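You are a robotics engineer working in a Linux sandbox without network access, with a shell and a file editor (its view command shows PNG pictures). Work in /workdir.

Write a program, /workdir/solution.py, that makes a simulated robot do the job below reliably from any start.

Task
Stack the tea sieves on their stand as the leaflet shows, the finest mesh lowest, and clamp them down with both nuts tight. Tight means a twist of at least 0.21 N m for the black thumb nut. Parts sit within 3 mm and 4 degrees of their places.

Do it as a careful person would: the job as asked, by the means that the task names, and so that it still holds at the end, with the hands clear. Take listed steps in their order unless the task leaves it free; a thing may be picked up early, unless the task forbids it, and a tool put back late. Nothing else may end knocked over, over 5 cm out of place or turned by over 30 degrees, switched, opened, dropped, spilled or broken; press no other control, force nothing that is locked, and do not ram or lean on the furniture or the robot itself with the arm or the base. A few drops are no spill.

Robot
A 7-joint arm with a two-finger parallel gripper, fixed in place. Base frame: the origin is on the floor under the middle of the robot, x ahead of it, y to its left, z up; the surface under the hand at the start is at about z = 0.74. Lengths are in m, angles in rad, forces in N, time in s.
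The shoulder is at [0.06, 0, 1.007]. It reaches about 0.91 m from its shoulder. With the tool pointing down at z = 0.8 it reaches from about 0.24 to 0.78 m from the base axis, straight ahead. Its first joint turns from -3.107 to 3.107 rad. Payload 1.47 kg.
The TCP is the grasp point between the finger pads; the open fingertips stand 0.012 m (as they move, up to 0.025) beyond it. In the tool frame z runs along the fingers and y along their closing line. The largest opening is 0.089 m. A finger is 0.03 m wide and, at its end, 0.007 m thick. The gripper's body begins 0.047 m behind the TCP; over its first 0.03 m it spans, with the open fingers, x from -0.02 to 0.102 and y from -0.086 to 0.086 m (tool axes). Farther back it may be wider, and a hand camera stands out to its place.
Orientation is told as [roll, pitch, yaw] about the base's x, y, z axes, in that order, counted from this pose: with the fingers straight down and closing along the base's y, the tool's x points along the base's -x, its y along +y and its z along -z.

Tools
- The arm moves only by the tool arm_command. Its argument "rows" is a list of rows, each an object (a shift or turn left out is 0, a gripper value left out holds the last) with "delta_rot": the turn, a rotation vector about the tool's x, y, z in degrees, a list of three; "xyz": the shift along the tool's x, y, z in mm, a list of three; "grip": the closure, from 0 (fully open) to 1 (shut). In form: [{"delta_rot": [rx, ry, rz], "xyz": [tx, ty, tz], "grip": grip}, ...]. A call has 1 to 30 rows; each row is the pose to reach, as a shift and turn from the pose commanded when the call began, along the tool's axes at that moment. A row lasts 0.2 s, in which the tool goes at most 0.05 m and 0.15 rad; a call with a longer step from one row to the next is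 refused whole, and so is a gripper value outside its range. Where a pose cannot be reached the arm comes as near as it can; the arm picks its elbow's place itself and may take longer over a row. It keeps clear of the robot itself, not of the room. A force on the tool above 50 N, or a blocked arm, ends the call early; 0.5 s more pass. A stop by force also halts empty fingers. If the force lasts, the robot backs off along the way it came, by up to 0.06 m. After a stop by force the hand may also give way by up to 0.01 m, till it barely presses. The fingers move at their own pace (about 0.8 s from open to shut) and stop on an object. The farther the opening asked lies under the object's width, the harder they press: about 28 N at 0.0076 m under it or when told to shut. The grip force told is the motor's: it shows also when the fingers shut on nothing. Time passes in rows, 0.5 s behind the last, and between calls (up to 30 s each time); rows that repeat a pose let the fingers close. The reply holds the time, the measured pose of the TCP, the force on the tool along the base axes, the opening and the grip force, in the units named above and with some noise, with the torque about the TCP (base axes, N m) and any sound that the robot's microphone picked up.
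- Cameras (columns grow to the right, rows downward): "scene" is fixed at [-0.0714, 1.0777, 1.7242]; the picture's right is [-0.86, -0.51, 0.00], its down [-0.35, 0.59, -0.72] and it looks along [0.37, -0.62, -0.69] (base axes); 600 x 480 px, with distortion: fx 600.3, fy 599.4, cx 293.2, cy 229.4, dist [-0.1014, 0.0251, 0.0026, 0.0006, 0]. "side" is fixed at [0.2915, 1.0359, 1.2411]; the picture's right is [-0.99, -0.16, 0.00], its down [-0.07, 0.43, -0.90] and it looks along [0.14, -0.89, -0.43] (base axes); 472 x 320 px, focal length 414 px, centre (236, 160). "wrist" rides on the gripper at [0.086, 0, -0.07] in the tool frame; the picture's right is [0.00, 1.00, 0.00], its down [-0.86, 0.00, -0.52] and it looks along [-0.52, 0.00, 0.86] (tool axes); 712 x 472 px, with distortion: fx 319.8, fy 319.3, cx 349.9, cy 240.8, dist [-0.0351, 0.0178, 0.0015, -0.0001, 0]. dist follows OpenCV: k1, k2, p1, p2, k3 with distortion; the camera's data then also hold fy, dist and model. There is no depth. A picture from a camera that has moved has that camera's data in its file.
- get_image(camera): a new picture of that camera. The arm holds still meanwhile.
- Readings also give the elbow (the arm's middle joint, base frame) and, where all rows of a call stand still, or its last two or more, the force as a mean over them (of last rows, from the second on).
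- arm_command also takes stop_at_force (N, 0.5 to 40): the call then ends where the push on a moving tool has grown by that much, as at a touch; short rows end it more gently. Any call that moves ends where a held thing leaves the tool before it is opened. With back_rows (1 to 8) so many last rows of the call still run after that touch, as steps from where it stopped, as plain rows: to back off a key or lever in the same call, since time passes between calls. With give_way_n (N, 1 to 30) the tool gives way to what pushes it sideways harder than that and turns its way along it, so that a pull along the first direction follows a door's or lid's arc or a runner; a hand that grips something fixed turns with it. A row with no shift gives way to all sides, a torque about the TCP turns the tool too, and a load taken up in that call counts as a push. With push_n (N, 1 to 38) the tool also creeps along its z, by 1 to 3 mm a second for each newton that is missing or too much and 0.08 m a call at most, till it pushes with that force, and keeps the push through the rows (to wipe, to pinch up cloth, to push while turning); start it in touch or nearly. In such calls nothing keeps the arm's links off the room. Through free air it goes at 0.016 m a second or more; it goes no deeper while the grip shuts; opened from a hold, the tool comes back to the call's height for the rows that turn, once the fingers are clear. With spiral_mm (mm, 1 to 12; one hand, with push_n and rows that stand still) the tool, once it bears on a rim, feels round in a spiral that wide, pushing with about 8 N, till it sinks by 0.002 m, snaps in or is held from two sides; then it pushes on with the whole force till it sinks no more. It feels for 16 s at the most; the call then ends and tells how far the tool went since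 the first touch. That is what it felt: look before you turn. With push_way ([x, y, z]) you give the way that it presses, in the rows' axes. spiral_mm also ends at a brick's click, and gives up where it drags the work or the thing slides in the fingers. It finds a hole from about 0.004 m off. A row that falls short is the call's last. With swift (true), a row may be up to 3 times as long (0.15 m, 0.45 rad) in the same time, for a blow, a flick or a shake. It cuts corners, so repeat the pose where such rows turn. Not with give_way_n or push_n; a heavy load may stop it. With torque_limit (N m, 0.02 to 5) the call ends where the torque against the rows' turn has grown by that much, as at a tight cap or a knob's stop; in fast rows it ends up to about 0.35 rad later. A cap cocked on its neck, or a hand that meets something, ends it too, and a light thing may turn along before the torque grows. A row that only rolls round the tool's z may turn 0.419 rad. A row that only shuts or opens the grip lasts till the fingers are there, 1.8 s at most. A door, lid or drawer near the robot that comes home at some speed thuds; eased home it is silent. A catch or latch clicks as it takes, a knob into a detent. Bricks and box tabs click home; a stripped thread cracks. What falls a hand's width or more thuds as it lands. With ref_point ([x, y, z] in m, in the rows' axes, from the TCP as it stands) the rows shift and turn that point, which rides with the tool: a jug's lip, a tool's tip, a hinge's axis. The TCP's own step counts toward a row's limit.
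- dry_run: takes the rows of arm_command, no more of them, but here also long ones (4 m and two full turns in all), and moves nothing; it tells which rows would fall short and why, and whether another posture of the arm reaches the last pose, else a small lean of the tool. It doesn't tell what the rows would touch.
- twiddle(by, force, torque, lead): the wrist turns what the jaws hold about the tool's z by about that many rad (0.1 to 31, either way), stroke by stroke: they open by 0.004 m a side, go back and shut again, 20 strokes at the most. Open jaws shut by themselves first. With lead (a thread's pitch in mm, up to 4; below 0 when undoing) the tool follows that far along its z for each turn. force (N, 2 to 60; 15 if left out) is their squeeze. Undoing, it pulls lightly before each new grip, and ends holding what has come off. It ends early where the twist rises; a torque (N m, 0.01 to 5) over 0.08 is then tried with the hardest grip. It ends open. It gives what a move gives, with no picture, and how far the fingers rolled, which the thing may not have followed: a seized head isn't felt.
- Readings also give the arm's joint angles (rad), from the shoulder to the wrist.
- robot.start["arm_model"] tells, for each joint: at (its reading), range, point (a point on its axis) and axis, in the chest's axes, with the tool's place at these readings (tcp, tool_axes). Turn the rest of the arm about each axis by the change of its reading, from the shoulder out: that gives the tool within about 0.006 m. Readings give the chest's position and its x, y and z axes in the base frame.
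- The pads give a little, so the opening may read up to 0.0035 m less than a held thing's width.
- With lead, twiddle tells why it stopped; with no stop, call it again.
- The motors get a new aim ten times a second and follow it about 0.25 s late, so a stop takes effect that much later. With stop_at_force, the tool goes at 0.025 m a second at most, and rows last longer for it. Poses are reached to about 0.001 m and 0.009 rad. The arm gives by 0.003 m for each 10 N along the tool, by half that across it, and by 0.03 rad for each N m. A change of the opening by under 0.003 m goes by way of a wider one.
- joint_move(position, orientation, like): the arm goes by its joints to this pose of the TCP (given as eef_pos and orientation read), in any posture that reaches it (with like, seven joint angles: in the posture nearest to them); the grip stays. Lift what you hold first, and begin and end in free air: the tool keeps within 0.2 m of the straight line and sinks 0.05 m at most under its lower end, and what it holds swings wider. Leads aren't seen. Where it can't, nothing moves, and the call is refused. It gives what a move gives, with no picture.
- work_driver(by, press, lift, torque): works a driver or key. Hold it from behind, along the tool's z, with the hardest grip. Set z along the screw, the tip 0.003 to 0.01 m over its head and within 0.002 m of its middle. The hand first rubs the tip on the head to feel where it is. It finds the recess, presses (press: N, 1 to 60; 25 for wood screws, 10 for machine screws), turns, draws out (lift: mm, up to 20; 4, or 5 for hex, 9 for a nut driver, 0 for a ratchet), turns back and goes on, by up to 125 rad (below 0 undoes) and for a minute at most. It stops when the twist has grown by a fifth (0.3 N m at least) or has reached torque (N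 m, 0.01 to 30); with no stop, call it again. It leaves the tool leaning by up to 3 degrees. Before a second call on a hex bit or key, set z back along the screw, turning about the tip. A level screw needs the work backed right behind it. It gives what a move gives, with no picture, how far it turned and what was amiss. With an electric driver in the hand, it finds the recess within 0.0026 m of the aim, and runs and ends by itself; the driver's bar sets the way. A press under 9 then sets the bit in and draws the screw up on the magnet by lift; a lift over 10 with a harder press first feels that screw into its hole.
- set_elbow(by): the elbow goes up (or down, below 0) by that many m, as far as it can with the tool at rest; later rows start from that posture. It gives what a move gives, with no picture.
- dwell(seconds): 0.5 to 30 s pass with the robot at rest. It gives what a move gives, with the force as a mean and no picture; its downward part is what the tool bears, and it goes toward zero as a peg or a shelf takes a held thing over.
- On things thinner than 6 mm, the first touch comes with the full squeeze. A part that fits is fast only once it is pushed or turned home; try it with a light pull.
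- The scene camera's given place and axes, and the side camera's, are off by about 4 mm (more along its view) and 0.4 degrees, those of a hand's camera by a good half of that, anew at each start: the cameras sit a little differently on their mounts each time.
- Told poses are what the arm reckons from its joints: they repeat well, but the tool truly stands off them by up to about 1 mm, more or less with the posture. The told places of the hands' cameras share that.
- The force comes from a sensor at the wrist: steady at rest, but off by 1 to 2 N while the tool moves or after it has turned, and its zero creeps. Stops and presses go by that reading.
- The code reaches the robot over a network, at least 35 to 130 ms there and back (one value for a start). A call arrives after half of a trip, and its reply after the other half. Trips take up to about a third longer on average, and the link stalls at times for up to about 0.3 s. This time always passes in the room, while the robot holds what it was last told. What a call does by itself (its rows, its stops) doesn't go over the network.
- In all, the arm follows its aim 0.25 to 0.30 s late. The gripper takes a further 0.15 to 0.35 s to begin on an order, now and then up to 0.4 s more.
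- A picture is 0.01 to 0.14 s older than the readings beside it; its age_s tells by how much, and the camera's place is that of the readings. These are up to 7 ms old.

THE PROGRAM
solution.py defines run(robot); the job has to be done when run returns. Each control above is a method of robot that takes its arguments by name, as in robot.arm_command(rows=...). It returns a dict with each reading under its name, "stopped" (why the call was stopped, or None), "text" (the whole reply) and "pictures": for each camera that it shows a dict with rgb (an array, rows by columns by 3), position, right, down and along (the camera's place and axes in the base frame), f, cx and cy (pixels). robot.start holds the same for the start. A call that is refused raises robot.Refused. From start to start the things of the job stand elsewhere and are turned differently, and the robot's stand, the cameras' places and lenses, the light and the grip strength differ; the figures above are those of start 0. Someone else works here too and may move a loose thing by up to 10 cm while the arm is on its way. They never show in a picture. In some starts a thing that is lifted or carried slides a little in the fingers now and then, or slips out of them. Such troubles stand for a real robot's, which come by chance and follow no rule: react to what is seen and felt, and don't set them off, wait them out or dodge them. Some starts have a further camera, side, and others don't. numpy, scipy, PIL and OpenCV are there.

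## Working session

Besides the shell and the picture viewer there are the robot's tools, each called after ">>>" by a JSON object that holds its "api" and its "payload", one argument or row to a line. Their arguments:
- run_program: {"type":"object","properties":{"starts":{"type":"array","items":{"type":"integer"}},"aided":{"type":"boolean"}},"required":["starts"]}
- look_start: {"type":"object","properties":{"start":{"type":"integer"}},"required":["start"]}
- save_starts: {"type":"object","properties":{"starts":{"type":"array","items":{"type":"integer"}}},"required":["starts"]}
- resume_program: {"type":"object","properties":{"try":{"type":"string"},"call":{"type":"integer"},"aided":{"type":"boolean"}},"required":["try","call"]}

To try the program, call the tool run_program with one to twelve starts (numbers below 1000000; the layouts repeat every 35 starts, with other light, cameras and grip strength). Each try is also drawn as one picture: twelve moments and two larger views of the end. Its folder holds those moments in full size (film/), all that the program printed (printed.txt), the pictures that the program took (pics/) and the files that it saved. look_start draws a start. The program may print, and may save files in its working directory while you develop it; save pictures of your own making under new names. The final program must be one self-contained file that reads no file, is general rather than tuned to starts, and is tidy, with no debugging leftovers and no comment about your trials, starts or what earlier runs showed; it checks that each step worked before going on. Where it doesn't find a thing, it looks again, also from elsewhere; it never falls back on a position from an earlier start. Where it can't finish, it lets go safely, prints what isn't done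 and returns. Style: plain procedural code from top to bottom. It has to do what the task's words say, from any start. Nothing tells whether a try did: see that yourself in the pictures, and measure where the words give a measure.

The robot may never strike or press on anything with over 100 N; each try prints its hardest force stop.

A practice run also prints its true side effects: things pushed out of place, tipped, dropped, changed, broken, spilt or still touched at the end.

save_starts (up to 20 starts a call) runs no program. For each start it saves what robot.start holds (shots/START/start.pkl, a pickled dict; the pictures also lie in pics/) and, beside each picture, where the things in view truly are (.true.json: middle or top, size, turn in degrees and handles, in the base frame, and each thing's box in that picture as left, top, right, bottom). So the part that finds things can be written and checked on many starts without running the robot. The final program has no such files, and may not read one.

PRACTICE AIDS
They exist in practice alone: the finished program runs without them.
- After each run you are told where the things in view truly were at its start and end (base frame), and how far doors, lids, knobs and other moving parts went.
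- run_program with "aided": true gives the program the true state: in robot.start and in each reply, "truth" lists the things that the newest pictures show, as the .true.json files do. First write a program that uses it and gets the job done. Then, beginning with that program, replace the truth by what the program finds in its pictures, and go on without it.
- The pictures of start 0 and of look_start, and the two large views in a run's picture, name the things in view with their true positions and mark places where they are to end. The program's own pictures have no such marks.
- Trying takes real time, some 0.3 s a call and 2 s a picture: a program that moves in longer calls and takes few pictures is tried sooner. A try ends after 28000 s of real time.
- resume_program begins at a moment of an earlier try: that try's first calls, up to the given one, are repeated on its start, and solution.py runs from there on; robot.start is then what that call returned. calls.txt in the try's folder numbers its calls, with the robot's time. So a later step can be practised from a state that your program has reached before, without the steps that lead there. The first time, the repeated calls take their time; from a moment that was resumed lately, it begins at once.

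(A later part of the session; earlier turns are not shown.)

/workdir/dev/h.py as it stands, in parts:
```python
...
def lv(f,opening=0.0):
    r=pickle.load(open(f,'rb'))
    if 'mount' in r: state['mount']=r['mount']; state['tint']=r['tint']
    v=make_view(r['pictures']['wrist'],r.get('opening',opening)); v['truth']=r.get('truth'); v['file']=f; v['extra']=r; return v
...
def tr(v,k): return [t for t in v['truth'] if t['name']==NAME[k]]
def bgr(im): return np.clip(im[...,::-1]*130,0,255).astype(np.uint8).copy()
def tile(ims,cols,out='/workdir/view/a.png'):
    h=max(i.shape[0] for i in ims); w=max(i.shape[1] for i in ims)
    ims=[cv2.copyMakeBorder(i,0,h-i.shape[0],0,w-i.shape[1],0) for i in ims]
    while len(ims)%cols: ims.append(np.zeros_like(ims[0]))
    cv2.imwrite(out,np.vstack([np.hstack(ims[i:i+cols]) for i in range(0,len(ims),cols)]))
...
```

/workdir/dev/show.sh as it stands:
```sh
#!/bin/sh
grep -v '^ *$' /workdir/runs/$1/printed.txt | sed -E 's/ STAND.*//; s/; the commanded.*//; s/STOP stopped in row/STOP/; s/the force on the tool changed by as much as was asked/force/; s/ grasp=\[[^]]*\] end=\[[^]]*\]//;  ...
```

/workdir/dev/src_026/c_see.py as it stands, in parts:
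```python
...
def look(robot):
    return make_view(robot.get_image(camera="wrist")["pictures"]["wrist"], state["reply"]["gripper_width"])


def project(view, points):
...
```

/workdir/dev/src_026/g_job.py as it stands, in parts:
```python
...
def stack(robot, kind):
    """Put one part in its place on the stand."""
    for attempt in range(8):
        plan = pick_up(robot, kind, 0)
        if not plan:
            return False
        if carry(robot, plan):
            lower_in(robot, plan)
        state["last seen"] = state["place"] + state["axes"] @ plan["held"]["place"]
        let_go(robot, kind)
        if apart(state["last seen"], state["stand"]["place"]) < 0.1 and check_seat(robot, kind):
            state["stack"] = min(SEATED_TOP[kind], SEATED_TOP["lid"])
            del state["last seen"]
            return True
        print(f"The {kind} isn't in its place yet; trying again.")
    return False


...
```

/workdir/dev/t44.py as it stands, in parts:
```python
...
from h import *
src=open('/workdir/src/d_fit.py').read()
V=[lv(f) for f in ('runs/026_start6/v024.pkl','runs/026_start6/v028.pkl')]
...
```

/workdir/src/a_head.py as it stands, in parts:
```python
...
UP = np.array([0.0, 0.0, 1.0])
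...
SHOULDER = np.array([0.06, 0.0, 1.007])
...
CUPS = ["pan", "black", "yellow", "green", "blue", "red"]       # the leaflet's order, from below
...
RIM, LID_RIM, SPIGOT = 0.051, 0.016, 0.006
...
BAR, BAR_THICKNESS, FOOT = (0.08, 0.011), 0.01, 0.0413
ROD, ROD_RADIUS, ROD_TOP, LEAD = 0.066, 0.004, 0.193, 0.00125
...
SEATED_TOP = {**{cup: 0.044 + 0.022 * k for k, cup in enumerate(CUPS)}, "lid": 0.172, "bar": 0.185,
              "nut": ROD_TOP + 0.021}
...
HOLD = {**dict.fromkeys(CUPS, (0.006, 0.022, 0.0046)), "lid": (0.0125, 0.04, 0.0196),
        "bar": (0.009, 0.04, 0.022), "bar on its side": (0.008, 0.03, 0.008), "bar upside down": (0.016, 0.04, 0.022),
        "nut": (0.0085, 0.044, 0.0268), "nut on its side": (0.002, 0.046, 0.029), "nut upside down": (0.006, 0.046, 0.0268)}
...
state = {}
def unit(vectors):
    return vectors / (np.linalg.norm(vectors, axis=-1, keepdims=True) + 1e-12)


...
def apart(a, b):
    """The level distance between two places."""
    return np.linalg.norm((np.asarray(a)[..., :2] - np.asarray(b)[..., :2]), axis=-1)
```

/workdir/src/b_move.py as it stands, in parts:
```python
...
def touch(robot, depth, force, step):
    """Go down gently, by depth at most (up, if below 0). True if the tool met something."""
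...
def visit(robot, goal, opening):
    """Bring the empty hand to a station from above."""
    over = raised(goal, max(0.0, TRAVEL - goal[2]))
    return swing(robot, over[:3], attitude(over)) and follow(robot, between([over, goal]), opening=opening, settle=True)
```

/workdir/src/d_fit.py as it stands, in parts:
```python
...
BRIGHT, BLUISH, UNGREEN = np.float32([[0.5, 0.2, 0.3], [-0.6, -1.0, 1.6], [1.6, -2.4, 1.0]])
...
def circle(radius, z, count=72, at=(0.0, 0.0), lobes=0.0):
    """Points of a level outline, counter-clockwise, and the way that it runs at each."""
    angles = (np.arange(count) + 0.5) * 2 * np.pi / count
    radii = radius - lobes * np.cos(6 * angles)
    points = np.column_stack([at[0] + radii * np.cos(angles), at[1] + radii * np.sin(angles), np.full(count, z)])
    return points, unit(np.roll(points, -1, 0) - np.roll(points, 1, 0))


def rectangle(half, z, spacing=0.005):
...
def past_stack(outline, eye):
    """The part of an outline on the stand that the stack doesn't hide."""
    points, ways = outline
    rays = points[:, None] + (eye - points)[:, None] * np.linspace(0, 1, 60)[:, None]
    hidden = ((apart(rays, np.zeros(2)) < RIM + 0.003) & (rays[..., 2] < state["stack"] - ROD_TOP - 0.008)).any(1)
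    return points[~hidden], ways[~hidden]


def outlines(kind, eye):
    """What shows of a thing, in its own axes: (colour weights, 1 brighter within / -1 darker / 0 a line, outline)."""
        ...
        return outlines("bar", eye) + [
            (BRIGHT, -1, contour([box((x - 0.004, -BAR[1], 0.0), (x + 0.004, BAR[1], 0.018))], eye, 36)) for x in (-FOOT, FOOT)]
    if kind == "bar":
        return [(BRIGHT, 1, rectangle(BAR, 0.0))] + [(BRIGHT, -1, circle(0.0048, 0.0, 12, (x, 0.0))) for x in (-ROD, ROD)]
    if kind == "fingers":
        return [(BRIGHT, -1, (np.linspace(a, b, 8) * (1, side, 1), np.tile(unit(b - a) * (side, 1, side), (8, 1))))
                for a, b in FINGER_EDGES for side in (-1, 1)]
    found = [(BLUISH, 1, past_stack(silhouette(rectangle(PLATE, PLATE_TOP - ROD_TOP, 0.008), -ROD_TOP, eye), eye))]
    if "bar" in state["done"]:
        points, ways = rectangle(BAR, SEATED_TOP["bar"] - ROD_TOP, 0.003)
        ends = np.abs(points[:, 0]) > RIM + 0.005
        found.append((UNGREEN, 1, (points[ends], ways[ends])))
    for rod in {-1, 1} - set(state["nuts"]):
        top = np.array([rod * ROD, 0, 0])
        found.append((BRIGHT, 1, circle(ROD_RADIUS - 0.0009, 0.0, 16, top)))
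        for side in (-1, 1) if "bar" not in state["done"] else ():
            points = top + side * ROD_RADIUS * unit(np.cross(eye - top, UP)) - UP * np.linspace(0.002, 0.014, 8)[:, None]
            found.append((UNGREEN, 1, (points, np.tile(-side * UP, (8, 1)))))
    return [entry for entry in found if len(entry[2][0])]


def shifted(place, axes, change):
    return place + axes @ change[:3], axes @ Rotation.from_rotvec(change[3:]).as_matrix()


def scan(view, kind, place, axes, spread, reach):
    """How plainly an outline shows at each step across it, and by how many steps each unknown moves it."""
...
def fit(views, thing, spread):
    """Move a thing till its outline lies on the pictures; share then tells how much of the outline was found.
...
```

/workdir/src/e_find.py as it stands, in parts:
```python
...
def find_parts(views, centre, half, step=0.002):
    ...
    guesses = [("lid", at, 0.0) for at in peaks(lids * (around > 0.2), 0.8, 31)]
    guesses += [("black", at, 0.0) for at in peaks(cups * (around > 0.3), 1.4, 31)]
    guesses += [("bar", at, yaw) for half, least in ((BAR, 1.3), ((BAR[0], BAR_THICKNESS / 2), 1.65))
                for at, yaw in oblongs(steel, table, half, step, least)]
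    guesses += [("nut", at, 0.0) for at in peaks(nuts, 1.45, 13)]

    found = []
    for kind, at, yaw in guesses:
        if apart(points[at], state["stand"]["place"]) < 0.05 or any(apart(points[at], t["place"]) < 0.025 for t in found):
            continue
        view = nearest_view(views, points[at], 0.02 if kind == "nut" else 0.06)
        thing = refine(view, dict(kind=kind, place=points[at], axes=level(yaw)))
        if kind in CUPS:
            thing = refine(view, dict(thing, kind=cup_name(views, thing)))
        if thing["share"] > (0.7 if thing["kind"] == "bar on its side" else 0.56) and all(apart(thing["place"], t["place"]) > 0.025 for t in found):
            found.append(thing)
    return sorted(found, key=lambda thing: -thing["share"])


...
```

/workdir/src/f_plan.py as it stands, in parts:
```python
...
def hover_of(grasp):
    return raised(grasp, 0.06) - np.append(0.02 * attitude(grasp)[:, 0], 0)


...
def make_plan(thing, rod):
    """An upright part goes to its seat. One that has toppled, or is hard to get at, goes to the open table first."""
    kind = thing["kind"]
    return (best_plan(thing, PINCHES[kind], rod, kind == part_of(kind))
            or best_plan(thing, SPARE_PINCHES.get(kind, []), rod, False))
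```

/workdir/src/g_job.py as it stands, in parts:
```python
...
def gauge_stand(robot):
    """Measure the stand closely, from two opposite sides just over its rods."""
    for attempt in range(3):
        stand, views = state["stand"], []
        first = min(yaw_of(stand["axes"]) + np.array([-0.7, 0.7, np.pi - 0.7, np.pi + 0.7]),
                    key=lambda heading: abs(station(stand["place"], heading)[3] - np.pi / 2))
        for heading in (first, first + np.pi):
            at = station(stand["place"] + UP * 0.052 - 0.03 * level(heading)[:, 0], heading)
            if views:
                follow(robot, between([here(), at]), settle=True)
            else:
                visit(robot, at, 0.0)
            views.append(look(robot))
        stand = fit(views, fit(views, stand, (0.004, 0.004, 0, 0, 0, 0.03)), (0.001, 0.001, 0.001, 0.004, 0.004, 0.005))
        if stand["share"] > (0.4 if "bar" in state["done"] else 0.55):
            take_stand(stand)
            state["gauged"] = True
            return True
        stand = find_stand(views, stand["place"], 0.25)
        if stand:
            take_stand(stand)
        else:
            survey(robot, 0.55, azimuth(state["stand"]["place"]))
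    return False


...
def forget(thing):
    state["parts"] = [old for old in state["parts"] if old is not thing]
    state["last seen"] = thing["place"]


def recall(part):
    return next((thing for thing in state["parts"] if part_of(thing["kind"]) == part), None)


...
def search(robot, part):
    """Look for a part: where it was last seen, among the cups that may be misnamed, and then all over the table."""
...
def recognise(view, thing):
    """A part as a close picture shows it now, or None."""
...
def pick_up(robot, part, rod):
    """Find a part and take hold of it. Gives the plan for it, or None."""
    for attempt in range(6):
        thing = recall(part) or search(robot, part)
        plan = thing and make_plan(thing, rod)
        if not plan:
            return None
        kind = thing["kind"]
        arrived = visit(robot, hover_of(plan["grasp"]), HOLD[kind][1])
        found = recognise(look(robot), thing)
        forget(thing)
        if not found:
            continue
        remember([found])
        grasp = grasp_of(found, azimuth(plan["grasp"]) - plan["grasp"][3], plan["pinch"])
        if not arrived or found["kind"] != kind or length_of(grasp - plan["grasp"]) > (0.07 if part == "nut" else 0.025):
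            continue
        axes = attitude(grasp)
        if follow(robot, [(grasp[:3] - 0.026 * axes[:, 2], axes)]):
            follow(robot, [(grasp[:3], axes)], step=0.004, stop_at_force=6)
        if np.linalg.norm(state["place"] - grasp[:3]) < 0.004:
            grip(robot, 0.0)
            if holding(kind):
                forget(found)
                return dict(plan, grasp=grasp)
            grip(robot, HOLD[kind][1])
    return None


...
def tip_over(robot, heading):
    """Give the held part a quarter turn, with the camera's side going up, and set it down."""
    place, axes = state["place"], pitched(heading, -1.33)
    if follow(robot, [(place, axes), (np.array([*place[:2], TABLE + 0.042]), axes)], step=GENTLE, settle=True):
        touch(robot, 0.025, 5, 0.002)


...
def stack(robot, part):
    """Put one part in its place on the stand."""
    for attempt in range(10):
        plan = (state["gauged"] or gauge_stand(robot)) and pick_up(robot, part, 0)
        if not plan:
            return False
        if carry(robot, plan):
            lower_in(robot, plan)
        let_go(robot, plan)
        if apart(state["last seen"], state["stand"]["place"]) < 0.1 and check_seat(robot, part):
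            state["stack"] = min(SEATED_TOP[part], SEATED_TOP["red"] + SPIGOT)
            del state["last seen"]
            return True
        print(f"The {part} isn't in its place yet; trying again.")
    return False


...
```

```bash
cd /workdir; dev/show.sh 028_start0 | grep -E "^#(8[6-9]|9[0-9]|10[0-9]|12[7-9]|13[0-9]) "; grep -E "#(90|103) " runs/028_start0/printed.txt; grep -h "left the tool" runs/01[58]_start*/printed.txt | cut -c1-170
```

```text
#86 image
#87 t=842.8 arm_c 1  pos=[ 0.3637 -0.1697  0.7927] w=0.0464 F=[-0.3 -0.4 -0.2] Mz=0.000 j7=-1.874  
#88 t=844.8 arm_c 7 {'stop_at_force': 6} pos=[ 0.3641 -0.1699  0.767 ] w=0.0464 F=[-0.2  0.1 -0.2] Mz=0.010 j7=-1.88  
#89 t=846.8 arm_c 1  pos=[ 0.364  -0.1699  0.767 ] w=0.0268 F=[ 0.1  0.2 -0.1] Mz=0.000 j7=-1.883  
#90 t=850.8 arm_c 16  pos=[ 0.4424 -0.3234  0.8091] w=0.0000 F=[ 0.2  0.3 -0.2] Mz=0.000 j7=-1.607 STOP 16: the held thing left the tool
#91 t=852.3 arm_c 1  pos=[ 0.4424 -0.3234  0.809 ] w=0.0456 F=[0.2 0.4 0.2] Mz=0.000 j7=-1.607  
#92 t=853.5 arm_c 3  pos=[ 0.4423 -0.324   0.8593] w=0.0456 F=[ 0.   0.2 -0.1] Mz=0.010 j7=-1.599  
#93 t=855.2 arm_c 5  pos=[ 0.4419 -0.3237  1.0599] w=0.0456 F=[ 0.3 -0.2 -0.4] Mz=0.010 j7=-1.585  
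#94 t=856.6 arm_c 1  pos=[ 0.4422 -0.3238  1.0607] w=0.0000 F=[0.1 0.2 0.1] Mz=0.000 j7=-1.585  
#95 t=858.0 joint 0  pos=[ 0.4406 -0.3311  1.0631] w=0.0000 F=[ 0.7 -0.2  0.1] Mz=0.040 j7=-1.871  
#96 image
#97 t=862.6 joint 0  pos=[ 0.4146 -0.2787  1.0605] w=0.0000 F=[0.2 0.2 0.3] Mz=0.000 j7=-1.019  
#98 t=864.6 arm_c 7  pos=[ 0.4152 -0.2784  0.8294] w=0.0436 F=[0.2 0.4 0.2] Mz=0.010 j7=-1.009  
#99 image
#100 t=865.7 arm_c 1  pos=[ 0.4324 -0.2729  0.7955] w=0.0436 F=[0.2 0.2 0.4] Mz=0.000 j7=-1.035  
#101 t=867.7 arm_c 7 {'stop_at_force': 6} pos=[ 0.4327 -0.2727  0.7693] w=0.0436 F=[-0.2  0.   0.3] Mz=0.000 j7=-1.033  
#102 t=869.7 arm_c 1  pos=[ 0.4326 -0.2725  0.7692] w=0.0268 F=[0.1 0.  0.1] Mz=0.000 j7=-1.033  
#103 t=873.1 arm_c 30  pos=[ 0.3858 -0.1107  0.8111] w=0.0000 F=[ 0.2 -0.4 -0.2] Mz=0.000 j7=-1.105 STOP 14: the held thing left the tool
#104 t=874.5 arm_c 1  pos=[ 0.3859 -0.1112  0.8114] w=0.0436 F=[ 0.   0.1 -0.1] Mz=0.010 j7=-1.101  
#105 t=875.8 arm_c 3  pos=[ 0.3855 -0.1111  0.8618] w=0.0436 F=[-0.1 -0.1 -0.1] Mz=0.000 j7=-1.119  
#106 t=877.6 arm_c 5  pos=[ 0.3848 -0.1115  1.0607] w=0.0436 F=[-0.3  0.1  0.4] Mz=0.000 j7=-1.134  
#107 t=879.2 arm_c 1  pos=[ 0.3848 -0.1115  1.0604] w=0.0000 F=[-0.1 -0.1  0. ] Mz=0.010 j7=-1.134  
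#108 t=880.9 joint 0  pos=[ 0.4041 -0.1204  1.0621] w=0.0000 F=[-0.1 -0.3 -0.7] Mz=0.000 j7=-1.941  
#109 image
#127 t=917.4 arm_c 1  pos=[ 0.4316 -0.1641  0.7946] w=0.0460 F=[-0.2 -0.2  0.3] Mz=0.000 j7=-1.185  
#128 t=919.5 arm_c 7 {'stop_at_force': 6} pos=[ 0.4316 -0.1643  0.7684] w=0.0460 F=[0.2 0.1 0. ] Mz=0.000 j7=-1.185  
#129 t=920.9 arm_c 1  pos=[ 0.4316 -0.1643  0.7686] w=0.0308 F=[ 0.2 -0.1  0.1] Mz=0.000 j7=-1.185  
#130 t=924.3 arm_c 13  pos=[ 0.4722 -0.2821  0.8112] w=0.0308 F=[-0.1 -0.1 -0.4] Mz=0.010 j7=-1.587  
#131 image
#132 t=927.7 arm_c 13  pos=[ 0.4729 -0.2824  0.7824] w=0.0308 F=[-0.1 -1.1 -1.5] Mz=0.080 j7=-2.559  
#133 t=929.6 arm_c 13 {'stop_at_force': 5} pos=[ 0.4727 -0.2825  0.7738] w=0.0308 F=[0.1 0.2 0.1] Mz=0.000 j7=-2.567 STOP 6: force
#134 t=931.1 arm_c 1  pos=[ 0.4728 -0.2825  0.7738] w=0.0456 F=[ 0.2 -0.1  0.3] Mz=0.030 j7=-2.567  
#135 t=932.3 arm_c 3  pos=[ 0.4727 -0.2815  0.8238] w=0.0456 F=[-0.1  0.  -0.1] Mz=-0.010 j7=-2.515  
    #90 t=850.8 arm_c 16  pos=[ 0.4424 -0.3234  0.8091] w=0.0000 F=[ 0.2  0.3 -0.2] Mz=0.000 j7=-1.607 STOP stopped in row 16: the held thing left the tool; the commanded pose is now the measured one 
    #103 t=873.1 arm_c 30  pos=[ 0.3858 -0.1107  0.8111] w=0.0000 F=[ 0.2 -0.4 -0.2] Mz=0.000 j7=-1.105 STOP stopped in row 14: the held thing left the tool; the commanded pose is now the measured one 
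    #30 t=42.4 arm_c 14  pos=[ 0.418  -0.0479  0.8159] w=0.0000 F=[ 1.1  1.3 -1.2] Mz=0.000 j7=2.082 STOP stopped in row 8: the held thing left the tool; the commanded po
    #445 t=663.7 arm_c 14  pos=[0.3242 0.027  0.8109] w=0.0000 F=[-0.5 -0.9  0.2] Mz=0.000 j7=-1.663 STOP stopped in row 11: the held thing left the tool; the commanded p
    #126 t=170.0 arm_c 14  pos=[0.2674 0.3175 0.8156] w=0.0000 F=[1.4 0.5 0.3] Mz=0.000 j7=-2.124 STOP stopped in row 7: the held thing left the tool; the commanded pose 
    #137 t=195.1 arm_c 8  pos=[0.6135 0.2369 0.8152] w=0.0000 F=[ 0.3 -3.2 -0.4] Mz=0.010 j7=0.264 STOP stopped in row 7: the held thing left the tool; the commanded pose
    #108 t=156.6 arm_c 11  pos=[0.1218 0.3896 0.8162] w=0.0000 F=[ 1.2  1.  -0.3] Mz=-0.020 j7=-1.136 STOP stopped in row 8: the held thing left the tool; the commanded p
    #31 t=48.2 arm_c 21  pos=[ 0.6064 -0.2888  0.8162] w=0.0000 F=[ 0.   0.9 -0.7] Mz=-0.030 j7=0.592 STOP stopped in row 13: the held thing left the tool; the commanded 
    #182 t=242.0 arm_c 13  pos=[ 0.4584 -0.1174  0.8194] w=0.0000 F=[-0.2 -0.4 -0.1] Mz=-0.010 j7=0.223 STOP stopped in row 7: the held thing left the tool; the commanded
    #160 t=237.3 arm_c 8  pos=[0.1965 0.3634 0.8194] w=0.0000 F=[-0.1 -0.3 -0.2] Mz=0.000 j7=2.011 STOP stopped in row 8: the held thing left the tool; the commanded pose
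```

```bash
cd /workdir; dev/show.sh 028_start0 | grep -E "^#(7[5-9]|8[0-3]) image"; cat > dev/t45.py <<'EOF'
from h import *
state.update(done=CUPS+['lid','bar'],stack=0.16,nuts={int(k):0 for k in sys.argv[1].split(',') if k})
V=[lv(f) for f in sys.argv[2:]]
x=fit(V,fit(V,V[0]['extra']['stand'],(.004,.004,0,0,0,.03)),(0.001, 0.001, 0.001, 0.004, 0.004, 0.005)); print(x, tr(V[0],'stand'),tr(V[0],'bar'))
ims=[]
for v in V:
    v2=dict(v,seen=np.ones_like(v['seen'])); im=bgr(v['img'])
    P=np.vstack([p for w,_,(p,_) in outlines('stand',(v['position']-x['place'])@x['axes'])]); uv=project(v,x['place']+P@x['axes'].T)
    seen=cv2.remap(v['seen'],uv[None].astype(np.float32),None,cv2.INTER_NEAREST)[0]>0
    a,_=scan(v,'stand',x['place'],x['axes'],np.zeros(6),10); off=a.argmax(1)-10; print(off); print((a.max(1)*100).astype(int))
    im=cv2.resize(im,None,fx=2,fy=2)[100:800,300:1100]
    for q,o,m in zip(uv[seen]*2+.5-(300,100),off,a.max(1)): cv2.circle(im,(int(q[0]*16),int(q[1]*16)),24,(0,255,255) if m<0.08 else (0,255,0) if abs(o)<3.5 else (0,0,255) if o>0 else (255,0,0),-1,cv2.LINE_AA,4)
    ims.append(im)
tile(ims,2)
EOF
python dev/t45.py -1 runs/028_start0/v080.pkl runs/028_start0/v082.pkl
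```

```text
#75 image
#77 image
#80 image
#82 image
{'kind': 'stand', 'place': array([0.4864, 0.1115, 0.9334]), 'axes': array([[ 0.0272, -0.9996, -0.0005],
       [ 0.9996,  0.0272,  0.0019],
       [-0.0018, -0.0005,  1.    ]]), 'share': 0.42953020134228187} [{'name': 'sieve stand', 'centre': [0.487, 0.111, 0.836], 'size': [0.17, 0.124, 0.193], 'yaw': -91.0, 'tilt': 0, 'foot_top_z': [0.74, 0.933]}] [{'name': 'clamp bar', 'centre': [0.486, 0.111, 0.914], 'size': [0.16, 0.022, 0.028], 'yaw': 89.0, 'tilt': 4, 'foot_top_z': [0.895, 0.933]}]
[  4   5  -6   6 -10   3  -2   4   4   4   5   4   4   5   3   7   2   0   1   0   0   0   0   2   2   0   3  10   2   5  10   8  10  10  -5   2   4  10  10  10  10   3 -10  -5  -7  10  10   1 -10
   8  -7  10  10  -8   3   3 -10 -10 -10  -5  -5  -4  -2   1   2   2   2   1   1   0  -2  -4  -6  -7  -7]
[ 0  1  2  0  1  1  1 19 21 19 17 17 21 20 17 14 21 20 19 17 16 18 15 14 18 19  8  1  1  2  4  3  3  2  2  1  1 14 19 22 10  2  0  2  1  1  2  3  2  2  2  3 14  6 12 12 27 32 28  6 17 32 53 83 95 84
 81 80 77 74 59 42 27 12  5]
[ -1  10   1  -5  -3   1   0   1   1   1   1   1   0   3   1   0   1   1   0   1   0   0   0   2   2 -10   9   9   7   8   8   7   7   7   7   7  -3  -3  -3   1   0   2   8  10  10  10   9   0   3
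   3  -6   8  -1  -1  -2   8   9   9  -3  -2  -1   0   0   0  -1  10   0   0  -2  -3  -4  -6  -6  -5]
[ 1  1  1  1  5 19 19 19 21 20 21 24 23 26 24 27 25 25 23 23 23 22 24 19 20  1 34 33 30 31 33 30 31 33 35 36 29 25 24 19 15 16  2  5  2  1  1  1  3  2  2  1 16 20 21 32 33 33 28 39 42 40 42 39 35 46
 41 51 39 28 17  7  5 11]
```

View /workdir/view/a.png

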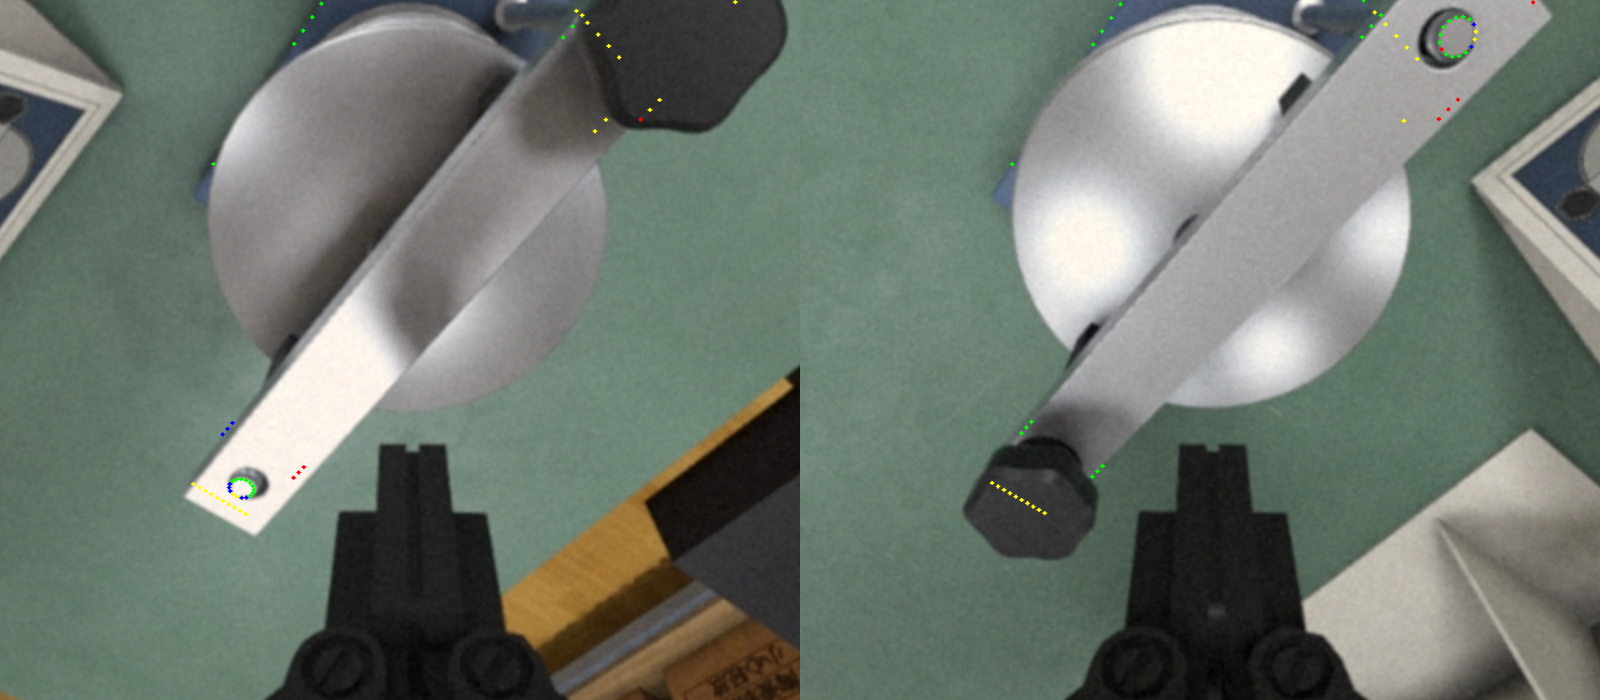

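```bash
cd /workdir; python - <<'EOF'
p='src/d_fit.py'; s=open(p).read()
s=s.replace('''    hidden = ((apart(rays, np.zeros(2)) < RIM + 0.003) & (rays[..., 2] < state["stack"] - ROD_TOP - 0.008)).any(1)
    return points[~hidden], ways[~hidden]
''','''    hidden = ((apart(rays, np.zeros(2)) < RIM + 0.003) & (rays[..., 2] < state["stack"] - ROD_TOP - 0.004)).any(1)
    if "bar" in state["done"]:
        hidden |= (np.abs(rays) < (0.084, 0.016, 0.022)).all(-1).any(1)
    return points[~hidden], ways[~hidden]
''')
i=s.index('''    if "bar" in state["done"]:
        points, ways = rectangle(BAR'''); j=s.index('    return [entry for entry')
s=s[:i]+'''    for rod in {-1, 1} - set(state["nuts"]):
        top = np.array([rod * ROD, 0, 0])
        found.append((BRIGHT, 1, circle(ROD_RADIUS - 0.0009, 0.0, 16, top)))
        if "bar" in state["done"]:
            points, ways = rectangle(BAR, SEATED_TOP["bar"] - ROD_TOP, 0.003)
            end = rod * points[:, 0] > RIM + 0.005
            found.append((UNGREEN, 1, (points[end], ways[end])))
            continue
        for side in (-1, 1):
            points = top + side * ROD_RADIUS * unit(np.cross(eye - top, UP)) - UP * np.linspace(0.002, 0.014, 8)[:, None]
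            found.append((UNGREEN, 1, (points, np.tile(-side * UP, (8, 1)))))
'''+s[j:]
open(p,'w').write(s)
p='src/e_find.py'; s=open(p).read()
s=s.replace('(0.7 if thing["kind"] == "bar on its side" else 0.56)','(0.66 if thing["kind"].endswith("side") else 0.56)')
s=s.replace('''        if apart(points[at], state["stand"]["place"]) < 0.05 or any(apart(points[at], t["place"]) < 0.025 for t in found):
            continue
''','''        if apart(points[at], SHOULDER) > 0.85 or apart(points[at], state["stand"]["place"]) < 0.05:
            continue
        if any(apart(points[at], t["place"]) < 0.025 for t in found):
            continue
''')
open(p,'w').write(s)
p='src/g_job.py'; s=open(p).read()
s=s.replace('''    state["parts"] = [old for old in state["parts"] if old is not thing]
    state["last seen"] = thing["place"]
''','''    state["parts"] = [old for old in state["parts"] if old is not thing]
''')
s=s.replace('''    for attempt in range(6):
        thing = recall(part) or search(robot, part)
        plan = thing and make_plan(thing, rod)
        if not plan:
            return None
        kind = thing["kind"]
        arrived = visit(robot, hover_of(plan["grasp"]), HOLD[kind][1])
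        found = recognise(look(robot), thing)
        forget(thing)
        if not found:
            continue
''','''    for attempt in range(8):
        thing = recall(part) or search(robot, part)
        if not thing:
            return None
        kind, plan = thing["kind"], make_plan(thing, rod)
        forget(thing)
        if not plan:
            continue
        arrived = visit(robot, hover_of(plan["grasp"]), HOLD[kind][1])
        found = recognise(look(robot), thing)
        if not found:
            state["last seen"] = thing["place"]
            continue
''')
s=s.replace('touch(robot, 0.025, 5, 0.002)','touch(robot, 0.0185, 10, 0.002)')
s=s.replace('(0.4 if "bar" in state["done"] else 0.55)','(0.4 if "bar" in state["done"] else 0.5)')
s=s.replace('''    for attempt in range(10):
        plan = (state''','''    for attempt in range(15):
        plan = (state''')
open(p,'w').write(s)
EOF
python dev/t45.py -1 runs/028_start0/v080.pkl runs/028_start0/v082.pkl | grep share; dev/mk.sh
```

```text
       [-0.0021,  0.0006,  1.    ]]), 'share': 0.52} [{'name': 'sieve stand', 'centre': [0.487, 0.111, 0.836], 'size': [0.17, 0.124, 0.193], 'yaw': -91.0, 'tilt': 0, 'foot_top_z': [0.74, 0.933]}] [{'name': 'clamp bar', 'centre': [0.486, 0.111, 0.914], 'size': [0.16, 0.022, 0.028], 'yaw': 89.0, 'tilt': 4, 'foot_top_z': [0.895, 0.933]}]
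1381 solution.py
```

>>> {"api": "run_program", "payload": {
  "starts": [3,16,17,18,19,20,21,22,23,24,25,26],
  "aided": true
}}

```text
start 3: the program ran to its end; ended at 697 s after 415 calls; force stops 0; side effects: none; picture: runs/029_start3/film.png
truly, at the start (base frame, m): sieve stand middle [0.321, 0.431, 0.836], turned -45.0 degrees; sieve pan middle [0.673, 0.279, 0.754], turned 151.0 degrees; black test sieve middle [0.087, 0.46, 0.754], turned 34.0 degrees; yellow test sieve middle [0.354, 0.191, 0.754], turned 29.0 degrees; green test sieve middle [0.053, 0.759, 0.754], turned 150.0 degrees; blue test sieve middle [0.49, 0.303, 0.754], turned 119.0 degrees; red test sieve middle [0.189, 0.561, 0.754], turned 153.0 degrees; sieve lid middle [-0.043, 0.585, 0.752], turned -124.0 degrees; clamp bar middle [0.237, 0.355, 0.754], turned -39.0 degrees; black thumb nut middle [0.467, 0.125, 0.75], turned 4.0 degrees; black thumb nut middle [0.419, 0.032, 0.75], turned -32.0 degrees
truly, at the end (base frame, m): sieve stand middle [0.321, 0.431, 0.836], turned -45.0 degrees; sieve pan middle [0.321, 0.43, 0.77], turned -164.0 degrees; black test sieve middle [0.321, 0.431, 0.792], turned 5.0 degrees; yellow test sieve middle [0.321, 0.431, 0.814], turned 74.0 degrees; green test sieve middle [0.321, 0.431, 0.836], turned 106.0 degrees; blue test sieve middle [0.32, 0.431, 0.858], turned 135.0 degrees; red test sieve middle [0.319, 0.431, 0.88], turned 139.0 degrees; sieve lid middle [0.32, 0.431, 0.9], turned -169.0 degrees; clamp bar middle [0.321, 0.431, 0.911], turned 135.0 degrees; black thumb nut middle [0.467, 0.125, 0.75], turned 4.0 degrees; black thumb nut middle [0.419, 0.032, 0.75], turned -32.0 degrees

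start 16: the program ran to its end; ended at 618 s after 270 calls; force stops 0; side effects: none; picture: runs/029_start16/film.png
truly, at the start (base frame, m): sieve stand middle [0.438, 0.123, 0.836], turned 22.0 degrees; sieve pan middle [0.544, -0.266, 0.754], turned 117.0 degrees; black test sieve middle [0.327, 0.294, 0.754], turned 98.0 degrees; yellow test sieve middle [0.343, -0.054, 0.754], turned -11.0 degrees; green test sieve middle [0.516, 0.505, 0.754], turned 59.0 degrees; blue test sieve middle [0.55, -0.098, 0.754], turned -130.0 degrees; red test sieve middle [0.475, 0.304, 0.754], turned 87.0 degrees; sieve lid middle [0.372, 0.451, 0.752], turned -1.0 degrees; clamp bar middle [0.589, 0.12, 0.754], turned 95.0 degrees; black thumb nut middle [0.326, -0.162, 0.75], turned 103.0 degrees; black thumb nut middle [0.4, -0.158, 0.75], turned 0.0 degrees; sieve leaflet middle [0.726, 0.371, 0.873], turned -90.0 degrees
truly, at the end (base frame, m): sieve stand middle [0.438, 0.123, 0.836], turned 22.0 degrees; sieve pan middle [0.438, 0.123, 0.77], turned 167.0 degrees; black test sieve middle [0.439, 0.123, 0.792], turned 98.0 degrees; yellow test sieve middle [0.439, 0.123, 0.814], turned -25.0 degrees; green test sieve middle [0.439, 0.124, 0.836], turned 14.0 degrees; blue test sieve middle [0.44, 0.124, 0.858], turned -132.0 degrees; red test sieve middle [0.439, 0.124, 0.88], turned 58.0 degrees; sieve lid middle [0.438, 0.124, 0.9], turned -17.0 degrees; clamp bar middle [0.439, 0.123, 0.911], turned 22.0 degrees; black thumb nut middle [0.499, 0.148, 0.935], turned 97.0 degrees; black thumb nut middle [0.377, 0.098, 0.935], turned 136.0 degrees

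start 17: the program ran to its end; ended at 707 s after 321 calls; force stops 0; side effects: none; picture: runs/029_start17/film.png
truly, at the start (base frame, m): sieve stand middle [0.381, 0.358, 0.836], turned -44.0 degrees; sieve pan middle [0.653, 0.019, 0.754], turned -156.0 degrees; black test sieve middle [0.149, 0.342, 0.754], turned -29.0 degrees; yellow test sieve middle [0.462, 0.124, 0.754], turned 130.0 degrees; green test sieve middle [0.116, 0.665, 0.754], turned -118.0 degrees; blue test sieve middle [0.562, 0.234, 0.754], turned 128.0 degrees; red test sieve middle [0.251, 0.489, 0.754], turned 153.0 degrees; sieve lid middle [0.03, 0.515, 0.752], turned 112.0 degrees; clamp bar middle [0.298, 0.26, 0.754], turned -39.0 degrees; black thumb nut middle [0.328, 0.123, 0.75], turned -165.0 degrees; black thumb nut middle [0.509, -0.013, 0.75], turned -66.0 degrees
truly, at the end (base frame, m): sieve stand middle [0.381, 0.358, 0.836], turned -44.0 degrees; sieve pan middle [0.381, 0.358, 0.77], turned -95.0 degrees; black test sieve middle [0.381, 0.358, 0.792], turned -75.0 degrees; yellow test sieve middle [0.382, 0.358, 0.814], turned 176.0 degrees; green test sieve middle [0.382, 0.357, 0.836], turned -179.0 degrees; blue test sieve middle [0.382, 0.358, 0.858], turned 157.0 degrees; red test sieve middle [0.382, 0.358, 0.88], turned 123.0 degrees; sieve lid middle [0.382, 0.359, 0.9], turned 67.0 degrees; clamp bar middle [0.381, 0.358, 0.911], turned -44.0 degrees; black thumb nut middle [0.334, 0.404, 0.935], turned -38.0 degrees; black thumb nut middle [0.428, 0.312, 0.935], turned 119.0 degrees

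start 18: the program ran to its end; ended at 617 s after 284 calls; force stops 0; side effects: none; picture: runs/029_start18/film.png
truly, at the start (base frame, m): sieve stand middle [0.3, -0.312, 0.836], turned -40.0 degrees; sieve pan middle [0.031, -0.625, 0.754], turned 25.0 degrees; black test sieve middle [0.33, -0.118, 0.754], turned -145.0 degrees; yellow test sieve middle [-0.051, -0.456, 0.754], turned 114.0 degrees; green test sieve middle [0.624, -0.078, 0.754], turned -39.0 degrees; blue test sieve middle [0.359, -0.53, 0.754], turned 107.0 degrees; red test sieve middle [0.429, -0.224, 0.754], turned 48.0 degrees; sieve lid middle [0.468, 0.004, 0.752], turned 117.0 degrees; clamp bar middle [0.181, -0.456, 0.754], turned 134.0 degrees; black thumb nut middle [0.038, -0.389, 0.75], turned 114.0 degrees; black thumb nut middle [0.223, -0.572, 0.75], turned 67.0 degrees; travel set leaflet middle [0.45, -0.74, 0.873], turned 45.0 degrees
truly, at the end (base frame, m): sieve stand middle [0.3, -0.312, 0.836], turned -40.0 degrees; sieve pan middle [0.301, -0.313, 0.77], turned 86.0 degrees; black test sieve middle [0.301, -0.312, 0.792], turned -130.0 degrees; yellow test sieve middle [0.301, -0.312, 0.814], turned 84.0 degrees; green test sieve middle [0.301, -0.312, 0.836], turned -84.0 degrees; blue test sieve middle [0.301, -0.312, 0.858], turned 137.0 degrees; red test sieve middle [0.301, -0.312, 0.88], turned 33.0 degrees; sieve lid middle [0.302, -0.311, 0.9], turned 87.0 degrees; clamp bar middle [0.3, -0.312, 0.911], turned 140.0 degrees; black thumb nut middle [0.25, -0.27, 0.935], turned -93.0 degrees; black thumb nut middle [0.351, -0.355, 0.935], turned -128.0 degrees; sieve leaflet middle [0.724, -0.279, 0.873], turned -130.0 degrees

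start 19: the program ran to its end; ended at 753 s after 355 calls; force stops 0; side effects: none; picture: runs/029_start19/film.png
truly, at the start (base frame, m): sieve stand middle [0.458, 0.413, 0.836], turned 47.0 degrees; sieve pan middle [0.729, 0.153, 0.754], turned 151.0 degrees; black test sieve middle [0.276, 0.442, 0.754], turned 57.0 degrees; yellow test sieve middle [0.517, 0.247, 0.754], turned -126.0 degrees; green test sieve middle [0.273, 0.705, 0.754], turned 54.0 degrees; blue test sieve middle [0.675, 0.388, 0.754], turned -103.0 degrees; red test sieve middle [0.376, 0.55, 0.754], turned -134.0 degrees; sieve lid middle [0.105, 0.589, 0.752], turned 45.0 degrees; clamp bar middle [0.187, 0.642, 0.754], turned 130.0 degrees; black thumb nut middle [0.333, 0.242, 0.75], turned 142.0 degrees; black thumb nut middle [0.606, 0.061, 0.75], turned 143.0 degrees
truly, at the end (base frame, m): sieve stand middle [0.458, 0.413, 0.836], turned 47.0 degrees; sieve pan middle [0.459, 0.413, 0.77], turned -168.0 degrees; black test sieve middle [0.459, 0.413, 0.792], turned 73.0 degrees; yellow test sieve middle [0.458, 0.414, 0.814], turned -142.0 degrees; green test sieve middle [0.459, 0.414, 0.836], turned -66.0 degrees; blue test sieve middle [0.458, 0.415, 0.858], turned -73.0 degrees; red test sieve middle [0.458, 0.415, 0.88], turned -144.0 degrees; sieve lid middle [0.458, 0.416, 0.9], turned 14.0 degrees; clamp bar middle [0.459, 0.413, 0.911], turned -133.0 degrees; black thumb nut middle [0.503, 0.461, 0.935], turned -110.0 degrees; black thumb nut middle [0.414, 0.364, 0.935], turned -49.0 degrees

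start 20: the program ran to its end; ended at 640 s after 283 calls; force stops 0; side effects: none; picture: runs/029_start20/film.png
truly, at the start (base frame, m): sieve stand middle [0.551, 0.064, 0.836], turned -179.0 degrees; sieve pan middle [0.539, -0.33, 0.754], turned 89.0 degrees; black test sieve middle [0.413, 0.245, 0.754], turned -104.0 degrees; yellow test sieve middle [0.393, -0.103, 0.754], turned 163.0 degrees; green test sieve middle [0.578, 0.418, 0.754], turned 47.0 degrees; blue test sieve middle [0.627, -0.114, 0.754], turned 37.0 degrees; red test sieve middle [0.579, 0.262, 0.754], turned 102.0 degrees; sieve lid middle [0.419, 0.418, 0.752], turned -106.0 degrees; clamp bar middle [0.402, 0.081, 0.754], turned 90.0 degrees; black thumb nut middle [0.379, -0.366, 0.75], turned -100.0 degrees; black thumb nut middle [0.396, -0.313, 0.75], turned -130.0 degrees
truly, at the end (base frame, m): sieve stand middle [0.551, 0.064, 0.836], turned -179.0 degrees; sieve pan middle [0.551, 0.064, 0.77], turned 135.0 degrees; black test sieve middle [0.552, 0.064, 0.792], turned -91.0 degrees; yellow test sieve middle [0.553, 0.064, 0.814], turned 148.0 degrees; green test sieve middle [0.553, 0.065, 0.836], turned 2.0 degrees; blue test sieve middle [0.553, 0.064, 0.858], turned 53.0 degrees; red test sieve middle [0.552, 0.064, 0.88], turned 86.0 degrees; sieve lid middle [0.553, 0.064, 0.9], turned -137.0 degrees; clamp bar middle [0.55, 0.064, 0.911], turned -179.0 degrees; black thumb nut middle [0.485, 0.064, 0.935], turned 151.0 degrees; black thumb nut middle [0.617, 0.065, 0.935], turned 32.0 degrees

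start 21: the program ran to its end; ended at 628 s after 287 calls; force stops 0; side effects: none; picture: runs/029_start21/film.png
truly, at the start (base frame, m): sieve stand middle [0.429, 0.337, 0.836], turned -35.0 degrees; sieve pan middle [0.728, 0.151, 0.754], turned -52.0 degrees; black test sieve middle [0.168, 0.346, 0.754], turned -144.0 degrees; yellow test sieve middle [0.453, 0.028, 0.754], turned -49.0 degrees; green test sieve middle [0.194, 0.614, 0.754], turned -77.0 degrees; blue test sieve middle [0.588, 0.219, 0.754], turned 176.0 degrees; red test sieve middle [0.29, 0.483, 0.754], turned 6.0 degrees; sieve lid middle [0.078, 0.459, 0.752], turned 39.0 degrees; clamp bar middle [0.375, 0.162, 0.754], turned -2.0 degrees; black thumb nut middle [0.54, 0.104, 0.75], turned -153.0 degrees; black thumb nut middle [0.571, -0.02, 0.75], turned -22.0 degrees
truly, at the end (base frame, m): sieve stand middle [0.429, 0.336, 0.836], turned -35.0 degrees; sieve pan middle [0.43, 0.336, 0.77], turned -7.0 degrees; black test sieve middle [0.428, 0.337, 0.792], turned 171.0 degrees; yellow test sieve middle [0.43, 0.336, 0.814], turned 9.0 degrees; green test sieve middle [0.429, 0.335, 0.836], turned -138.0 degrees; blue test sieve middle [0.428, 0.336, 0.858], turned -153.0 degrees; red test sieve middle [0.427, 0.337, 0.88], turned -9.0 degrees; sieve lid middle [0.428, 0.338, 0.9], turned -6.0 degrees; clamp bar middle [0.429, 0.337, 0.911], turned -35.0 degrees; black thumb nut middle [0.375, 0.374, 0.935], turned -3.0 degrees; black thumb nut middle [0.483, 0.299, 0.935], turned 163.0 degrees; sieve leaflet middle [0.459, 0.659, 0.873], turned -49.0 degrees

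start 22: the program ran to its end; ended at 655 s after 285 calls; force stops 0; side effects: none; picture: runs/029_start22/film.png
truly, at the start (base frame, m): sieve stand middle [0.385, 0.485, 0.836], turned -45.0 degrees; sieve pan middle [0.681, 0.274, 0.754], turned 129.0 degrees; black test sieve middle [0.166, 0.508, 0.754], turned 120.0 degrees; yellow test sieve middle [0.532, 0.319, 0.754], turned 35.0 degrees; green test sieve middle [0.198, 0.783, 0.754], turned -44.0 degrees; blue test sieve middle [0.575, 0.539, 0.754], turned -13.0 degrees; red test sieve middle [0.284, 0.682, 0.754], turned 135.0 degrees; sieve lid middle [0.092, 0.662, 0.752], turned -83.0 degrees; clamp bar middle [0.444, 0.198, 0.754], turned 115.0 degrees; black thumb nut middle [0.648, 0.084, 0.75], turned 56.0 degrees; black thumb nut middle [0.579, 0.091, 0.75], turned -125.0 degrees
truly, at the end (base frame, m): sieve stand middle [0.385, 0.484, 0.836], turned -45.0 degrees; sieve pan middle [0.384, 0.483, 0.77], turned 171.0 degrees; black test sieve middle [0.383, 0.483, 0.792], turned 87.0 degrees; yellow test sieve middle [0.384, 0.483, 0.814], turned 65.0 degrees; green test sieve middle [0.385, 0.484, 0.836], turned -77.0 degrees; blue test sieve middle [0.385, 0.484, 0.858], turned -14.0 degrees; red test sieve middle [0.386, 0.485, 0.88], turned 119.0 degrees; sieve lid middle [0.387, 0.486, 0.9], turned -113.0 degrees; clamp bar middle [0.386, 0.484, 0.911], turned 135.0 degrees; black thumb nut middle [0.338, 0.531, 0.935], turned -161.0 degrees; black thumb nut middle [0.432, 0.437, 0.935], turned -167.0 degrees

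start 23: the program ran to its end; ended at 379 s after 237 calls; force stops 0; side effects: none; picture: runs/029_start23/film.png
truly, at the start (base frame, m): sieve stand middle [0.39, 0.505, 0.836], turned -46.0 degrees; sieve pan middle [0.717, 0.326, 0.754], turned -1.0 degrees; black test sieve middle [0.165, 0.487, 0.754], turned -58.0 degrees; yellow test sieve middle [0.42, 0.272, 0.754], turned 41.0 degrees; green test sieve middle [0.207, 0.734, 0.754], turned 51.0 degrees; blue test sieve middle [0.588, 0.431, 0.754], turned 115.0 degrees; red test sieve middle [0.296, 0.64, 0.754], turned 130.0 degrees; sieve lid middle [0.08, 0.631, 0.752], turned -9.0 degrees; clamp bar middle [0.296, 0.392, 0.754], turned -179.0 degrees; black thumb nut middle [0.547, 0.185, 0.75], turned 5.0 degrees; black thumb nut middle [0.534, 0.091, 0.75], turned 27.0 degrees
truly, at the end (base frame, m): sieve stand middle [0.39, 0.505, 0.836], turned -46.0 degrees; sieve pan middle [0.39, 0.505, 0.77], turned 28.0 degrees; black test sieve middle [0.39, 0.505, 0.792], turned -71.0 degrees; yellow test sieve middle [0.39, 0.505, 0.814], turned 86.0 degrees; green test sieve middle [0.391, 0.505, 0.836], turned 21.0 degrees; blue test sieve middle [0.39, 0.505, 0.858], turned 145.0 degrees; red test sieve middle [0.39, 0.505, 0.88], turned 125.0 degrees; sieve lid middle [0.389, 0.505, 0.9], turned -52.0 degrees; clamp bar middle [0.401, 0.492, 0.929], turned 134.0 degrees; black thumb nut middle [0.547, 0.185, 0.75], turned 5.0 degrees; black thumb nut middle [0.534, 0.091, 0.75], turned 27.0 degrees

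start 24: the program ran to its end; ended at 939 s after 309 calls; force stops 0; side effects: none; picture: runs/029_start24/film.png
truly, at the start (base frame, m): sieve stand middle [0.456, 0.343, 0.836], turned -45.0 degrees; sieve pan middle [0.847, 0.196, 0.754], turned 109.0 degrees; black test sieve middle [0.257, 0.392, 0.754], turned -15.0 degrees; yellow test sieve middle [0.551, 0.094, 0.754], turned -142.0 degrees; green test sieve middle [0.275, 0.639, 0.754], turned -138.0 degrees; blue test sieve middle [0.602, 0.266, 0.754], turned 130.0 degrees; red test sieve middle [0.378, 0.555, 0.754], turned 124.0 degrees; sieve lid middle [0.115, 0.486, 0.752], turned -151.0 degrees; clamp bar middle [0.37, 0.241, 0.754], turned 126.0 degrees; black thumb nut middle [0.7, 0.128, 0.75], turned -59.0 degrees; black thumb nut middle [0.525, -0.003, 0.75], turned 132.0 degrees
truly, at the end (base frame, m): sieve stand middle [0.456, 0.343, 0.836], turned -45.0 degrees; sieve pan middle [0.456, 0.343, 0.77], turned 138.0 degrees; black test sieve middle [0.457, 0.343, 0.792], turned -61.0 degrees; yellow test sieve middle [0.456, 0.343, 0.814], turned -97.0 degrees; green test sieve middle [0.457, 0.343, 0.836], turned -168.0 degrees; blue test sieve middle [0.456, 0.343, 0.858], turned 101.0 degrees; red test sieve middle [0.455, 0.344, 0.88], turned 123.0 degrees; sieve lid middle [0.455, 0.344, 0.9], turned 149.0 degrees; clamp bar middle [0.456, 0.344, 0.911], turned 135.0 degrees; black thumb nut middle [0.503, 0.296, 0.935], turned 120.0 degrees; black thumb nut middle [0.409, 0.39, 0.935], turned -49.0 degrees

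start 25: the program ran to its end; ended at 639 s after 285 calls; force stops 0; side effects: none; picture: runs/029_start25/film.png
truly, at the start (base frame, m): sieve stand middle [0.404, 0.39, 0.836], turned -36.0 degrees; sieve pan middle [0.712, 0.234, 0.754], turned 117.0 degrees; black test sieve middle [0.204, 0.464, 0.754], turned 20.0 degrees; yellow test sieve middle [0.568, 0.114, 0.754], turned -144.0 degrees; green test sieve middle [0.191, 0.71, 0.754], turned -176.0 degrees; blue test sieve middle [0.603, 0.32, 0.754], turned 130.0 degrees; red test sieve middle [0.312, 0.583, 0.754], turned 142.0 degrees; sieve lid middle [0.032, 0.633, 0.752], turned -158.0 degrees; clamp bar middle [0.309, 0.239, 0.754], turned -52.0 degrees; black thumb nut middle [0.231, 0.34, 0.75], turned -62.0 degrees; black thumb nut middle [0.428, 0.206, 0.75], turned 163.0 degrees
truly, at the end (base frame, m): sieve stand middle [0.404, 0.39, 0.836], turned -36.0 degrees; sieve pan middle [0.405, 0.39, 0.77], turned 149.0 degrees; black test sieve middle [0.405, 0.39, 0.792], turned -26.0 degrees; yellow test sieve middle [0.406, 0.39, 0.814], turned -98.0 degrees; green test sieve middle [0.406, 0.391, 0.836], turned 153.0 degrees; blue test sieve middle [0.406, 0.392, 0.858], turned 144.0 degrees; red test sieve middle [0.406, 0.392, 0.88], turned 111.0 degrees; sieve lid middle [0.405, 0.393, 0.9], turned 157.0 degrees; clamp bar middle [0.405, 0.389, 0.911], turned -35.0 degrees; black thumb nut middle [0.351, 0.429, 0.935], turned 9.0 degrees; black thumb nut middle [0.458, 0.351, 0.935], turned -47.0 degrees

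start 26: the program ran to its end; ended at 667 s after 299 calls; force stops 0; side effects: none; picture: runs/029_start26/film.png
truly, at the start (base frame, m): sieve stand middle [0.414, 0.371, 0.836], turned -44.0 degrees; sieve pan middle [0.763, 0.122, 0.754], turned -98.0 degrees; black test sieve middle [0.218, 0.415, 0.754], turned -39.0 degrees; yellow test sieve middle [0.525, 0.163, 0.754], turned -135.0 degrees; green test sieve middle [0.197, 0.681, 0.754], turned -94.0 degrees; blue test sieve middle [0.622, 0.299, 0.754], turned -55.0 degrees; red test sieve middle [0.315, 0.502, 0.754], turned 138.0 degrees; sieve lid middle [0.108, 0.561, 0.752], turned -43.0 degrees; clamp bar middle [0.35, 0.231, 0.754], turned 101.0 degrees; black thumb nut middle [0.601, 0.116, 0.75], turned 160.0 degrees; black thumb nut middle [0.562, -0.02, 0.75], turned 16.0 degrees
truly, at the end (base frame, m): sieve stand middle [0.414, 0.371, 0.836], turned -44.0 degrees; sieve pan middle [0.414, 0.371, 0.77], turned -53.0 degrees; black test sieve middle [0.414, 0.372, 0.792], turned -69.0 degrees; yellow test sieve middle [0.415, 0.372, 0.814], turned -103.0 degrees; green test sieve middle [0.414, 0.372, 0.836], turned -152.0 degrees; blue test sieve middle [0.415, 0.373, 0.858], turned -25.0 degrees; red test sieve middle [0.415, 0.373, 0.88], turned -12.0 degrees; sieve lid middle [0.416, 0.373, 0.9], turned -73.0 degrees; clamp bar middle [0.415, 0.372, 0.911], turned 136.0 degrees; black thumb nut middle [0.367, 0.417, 0.935], turned -65.0 degrees; black thumb nut middle [0.462, 0.326, 0.935], turned -131.0 degrees
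```

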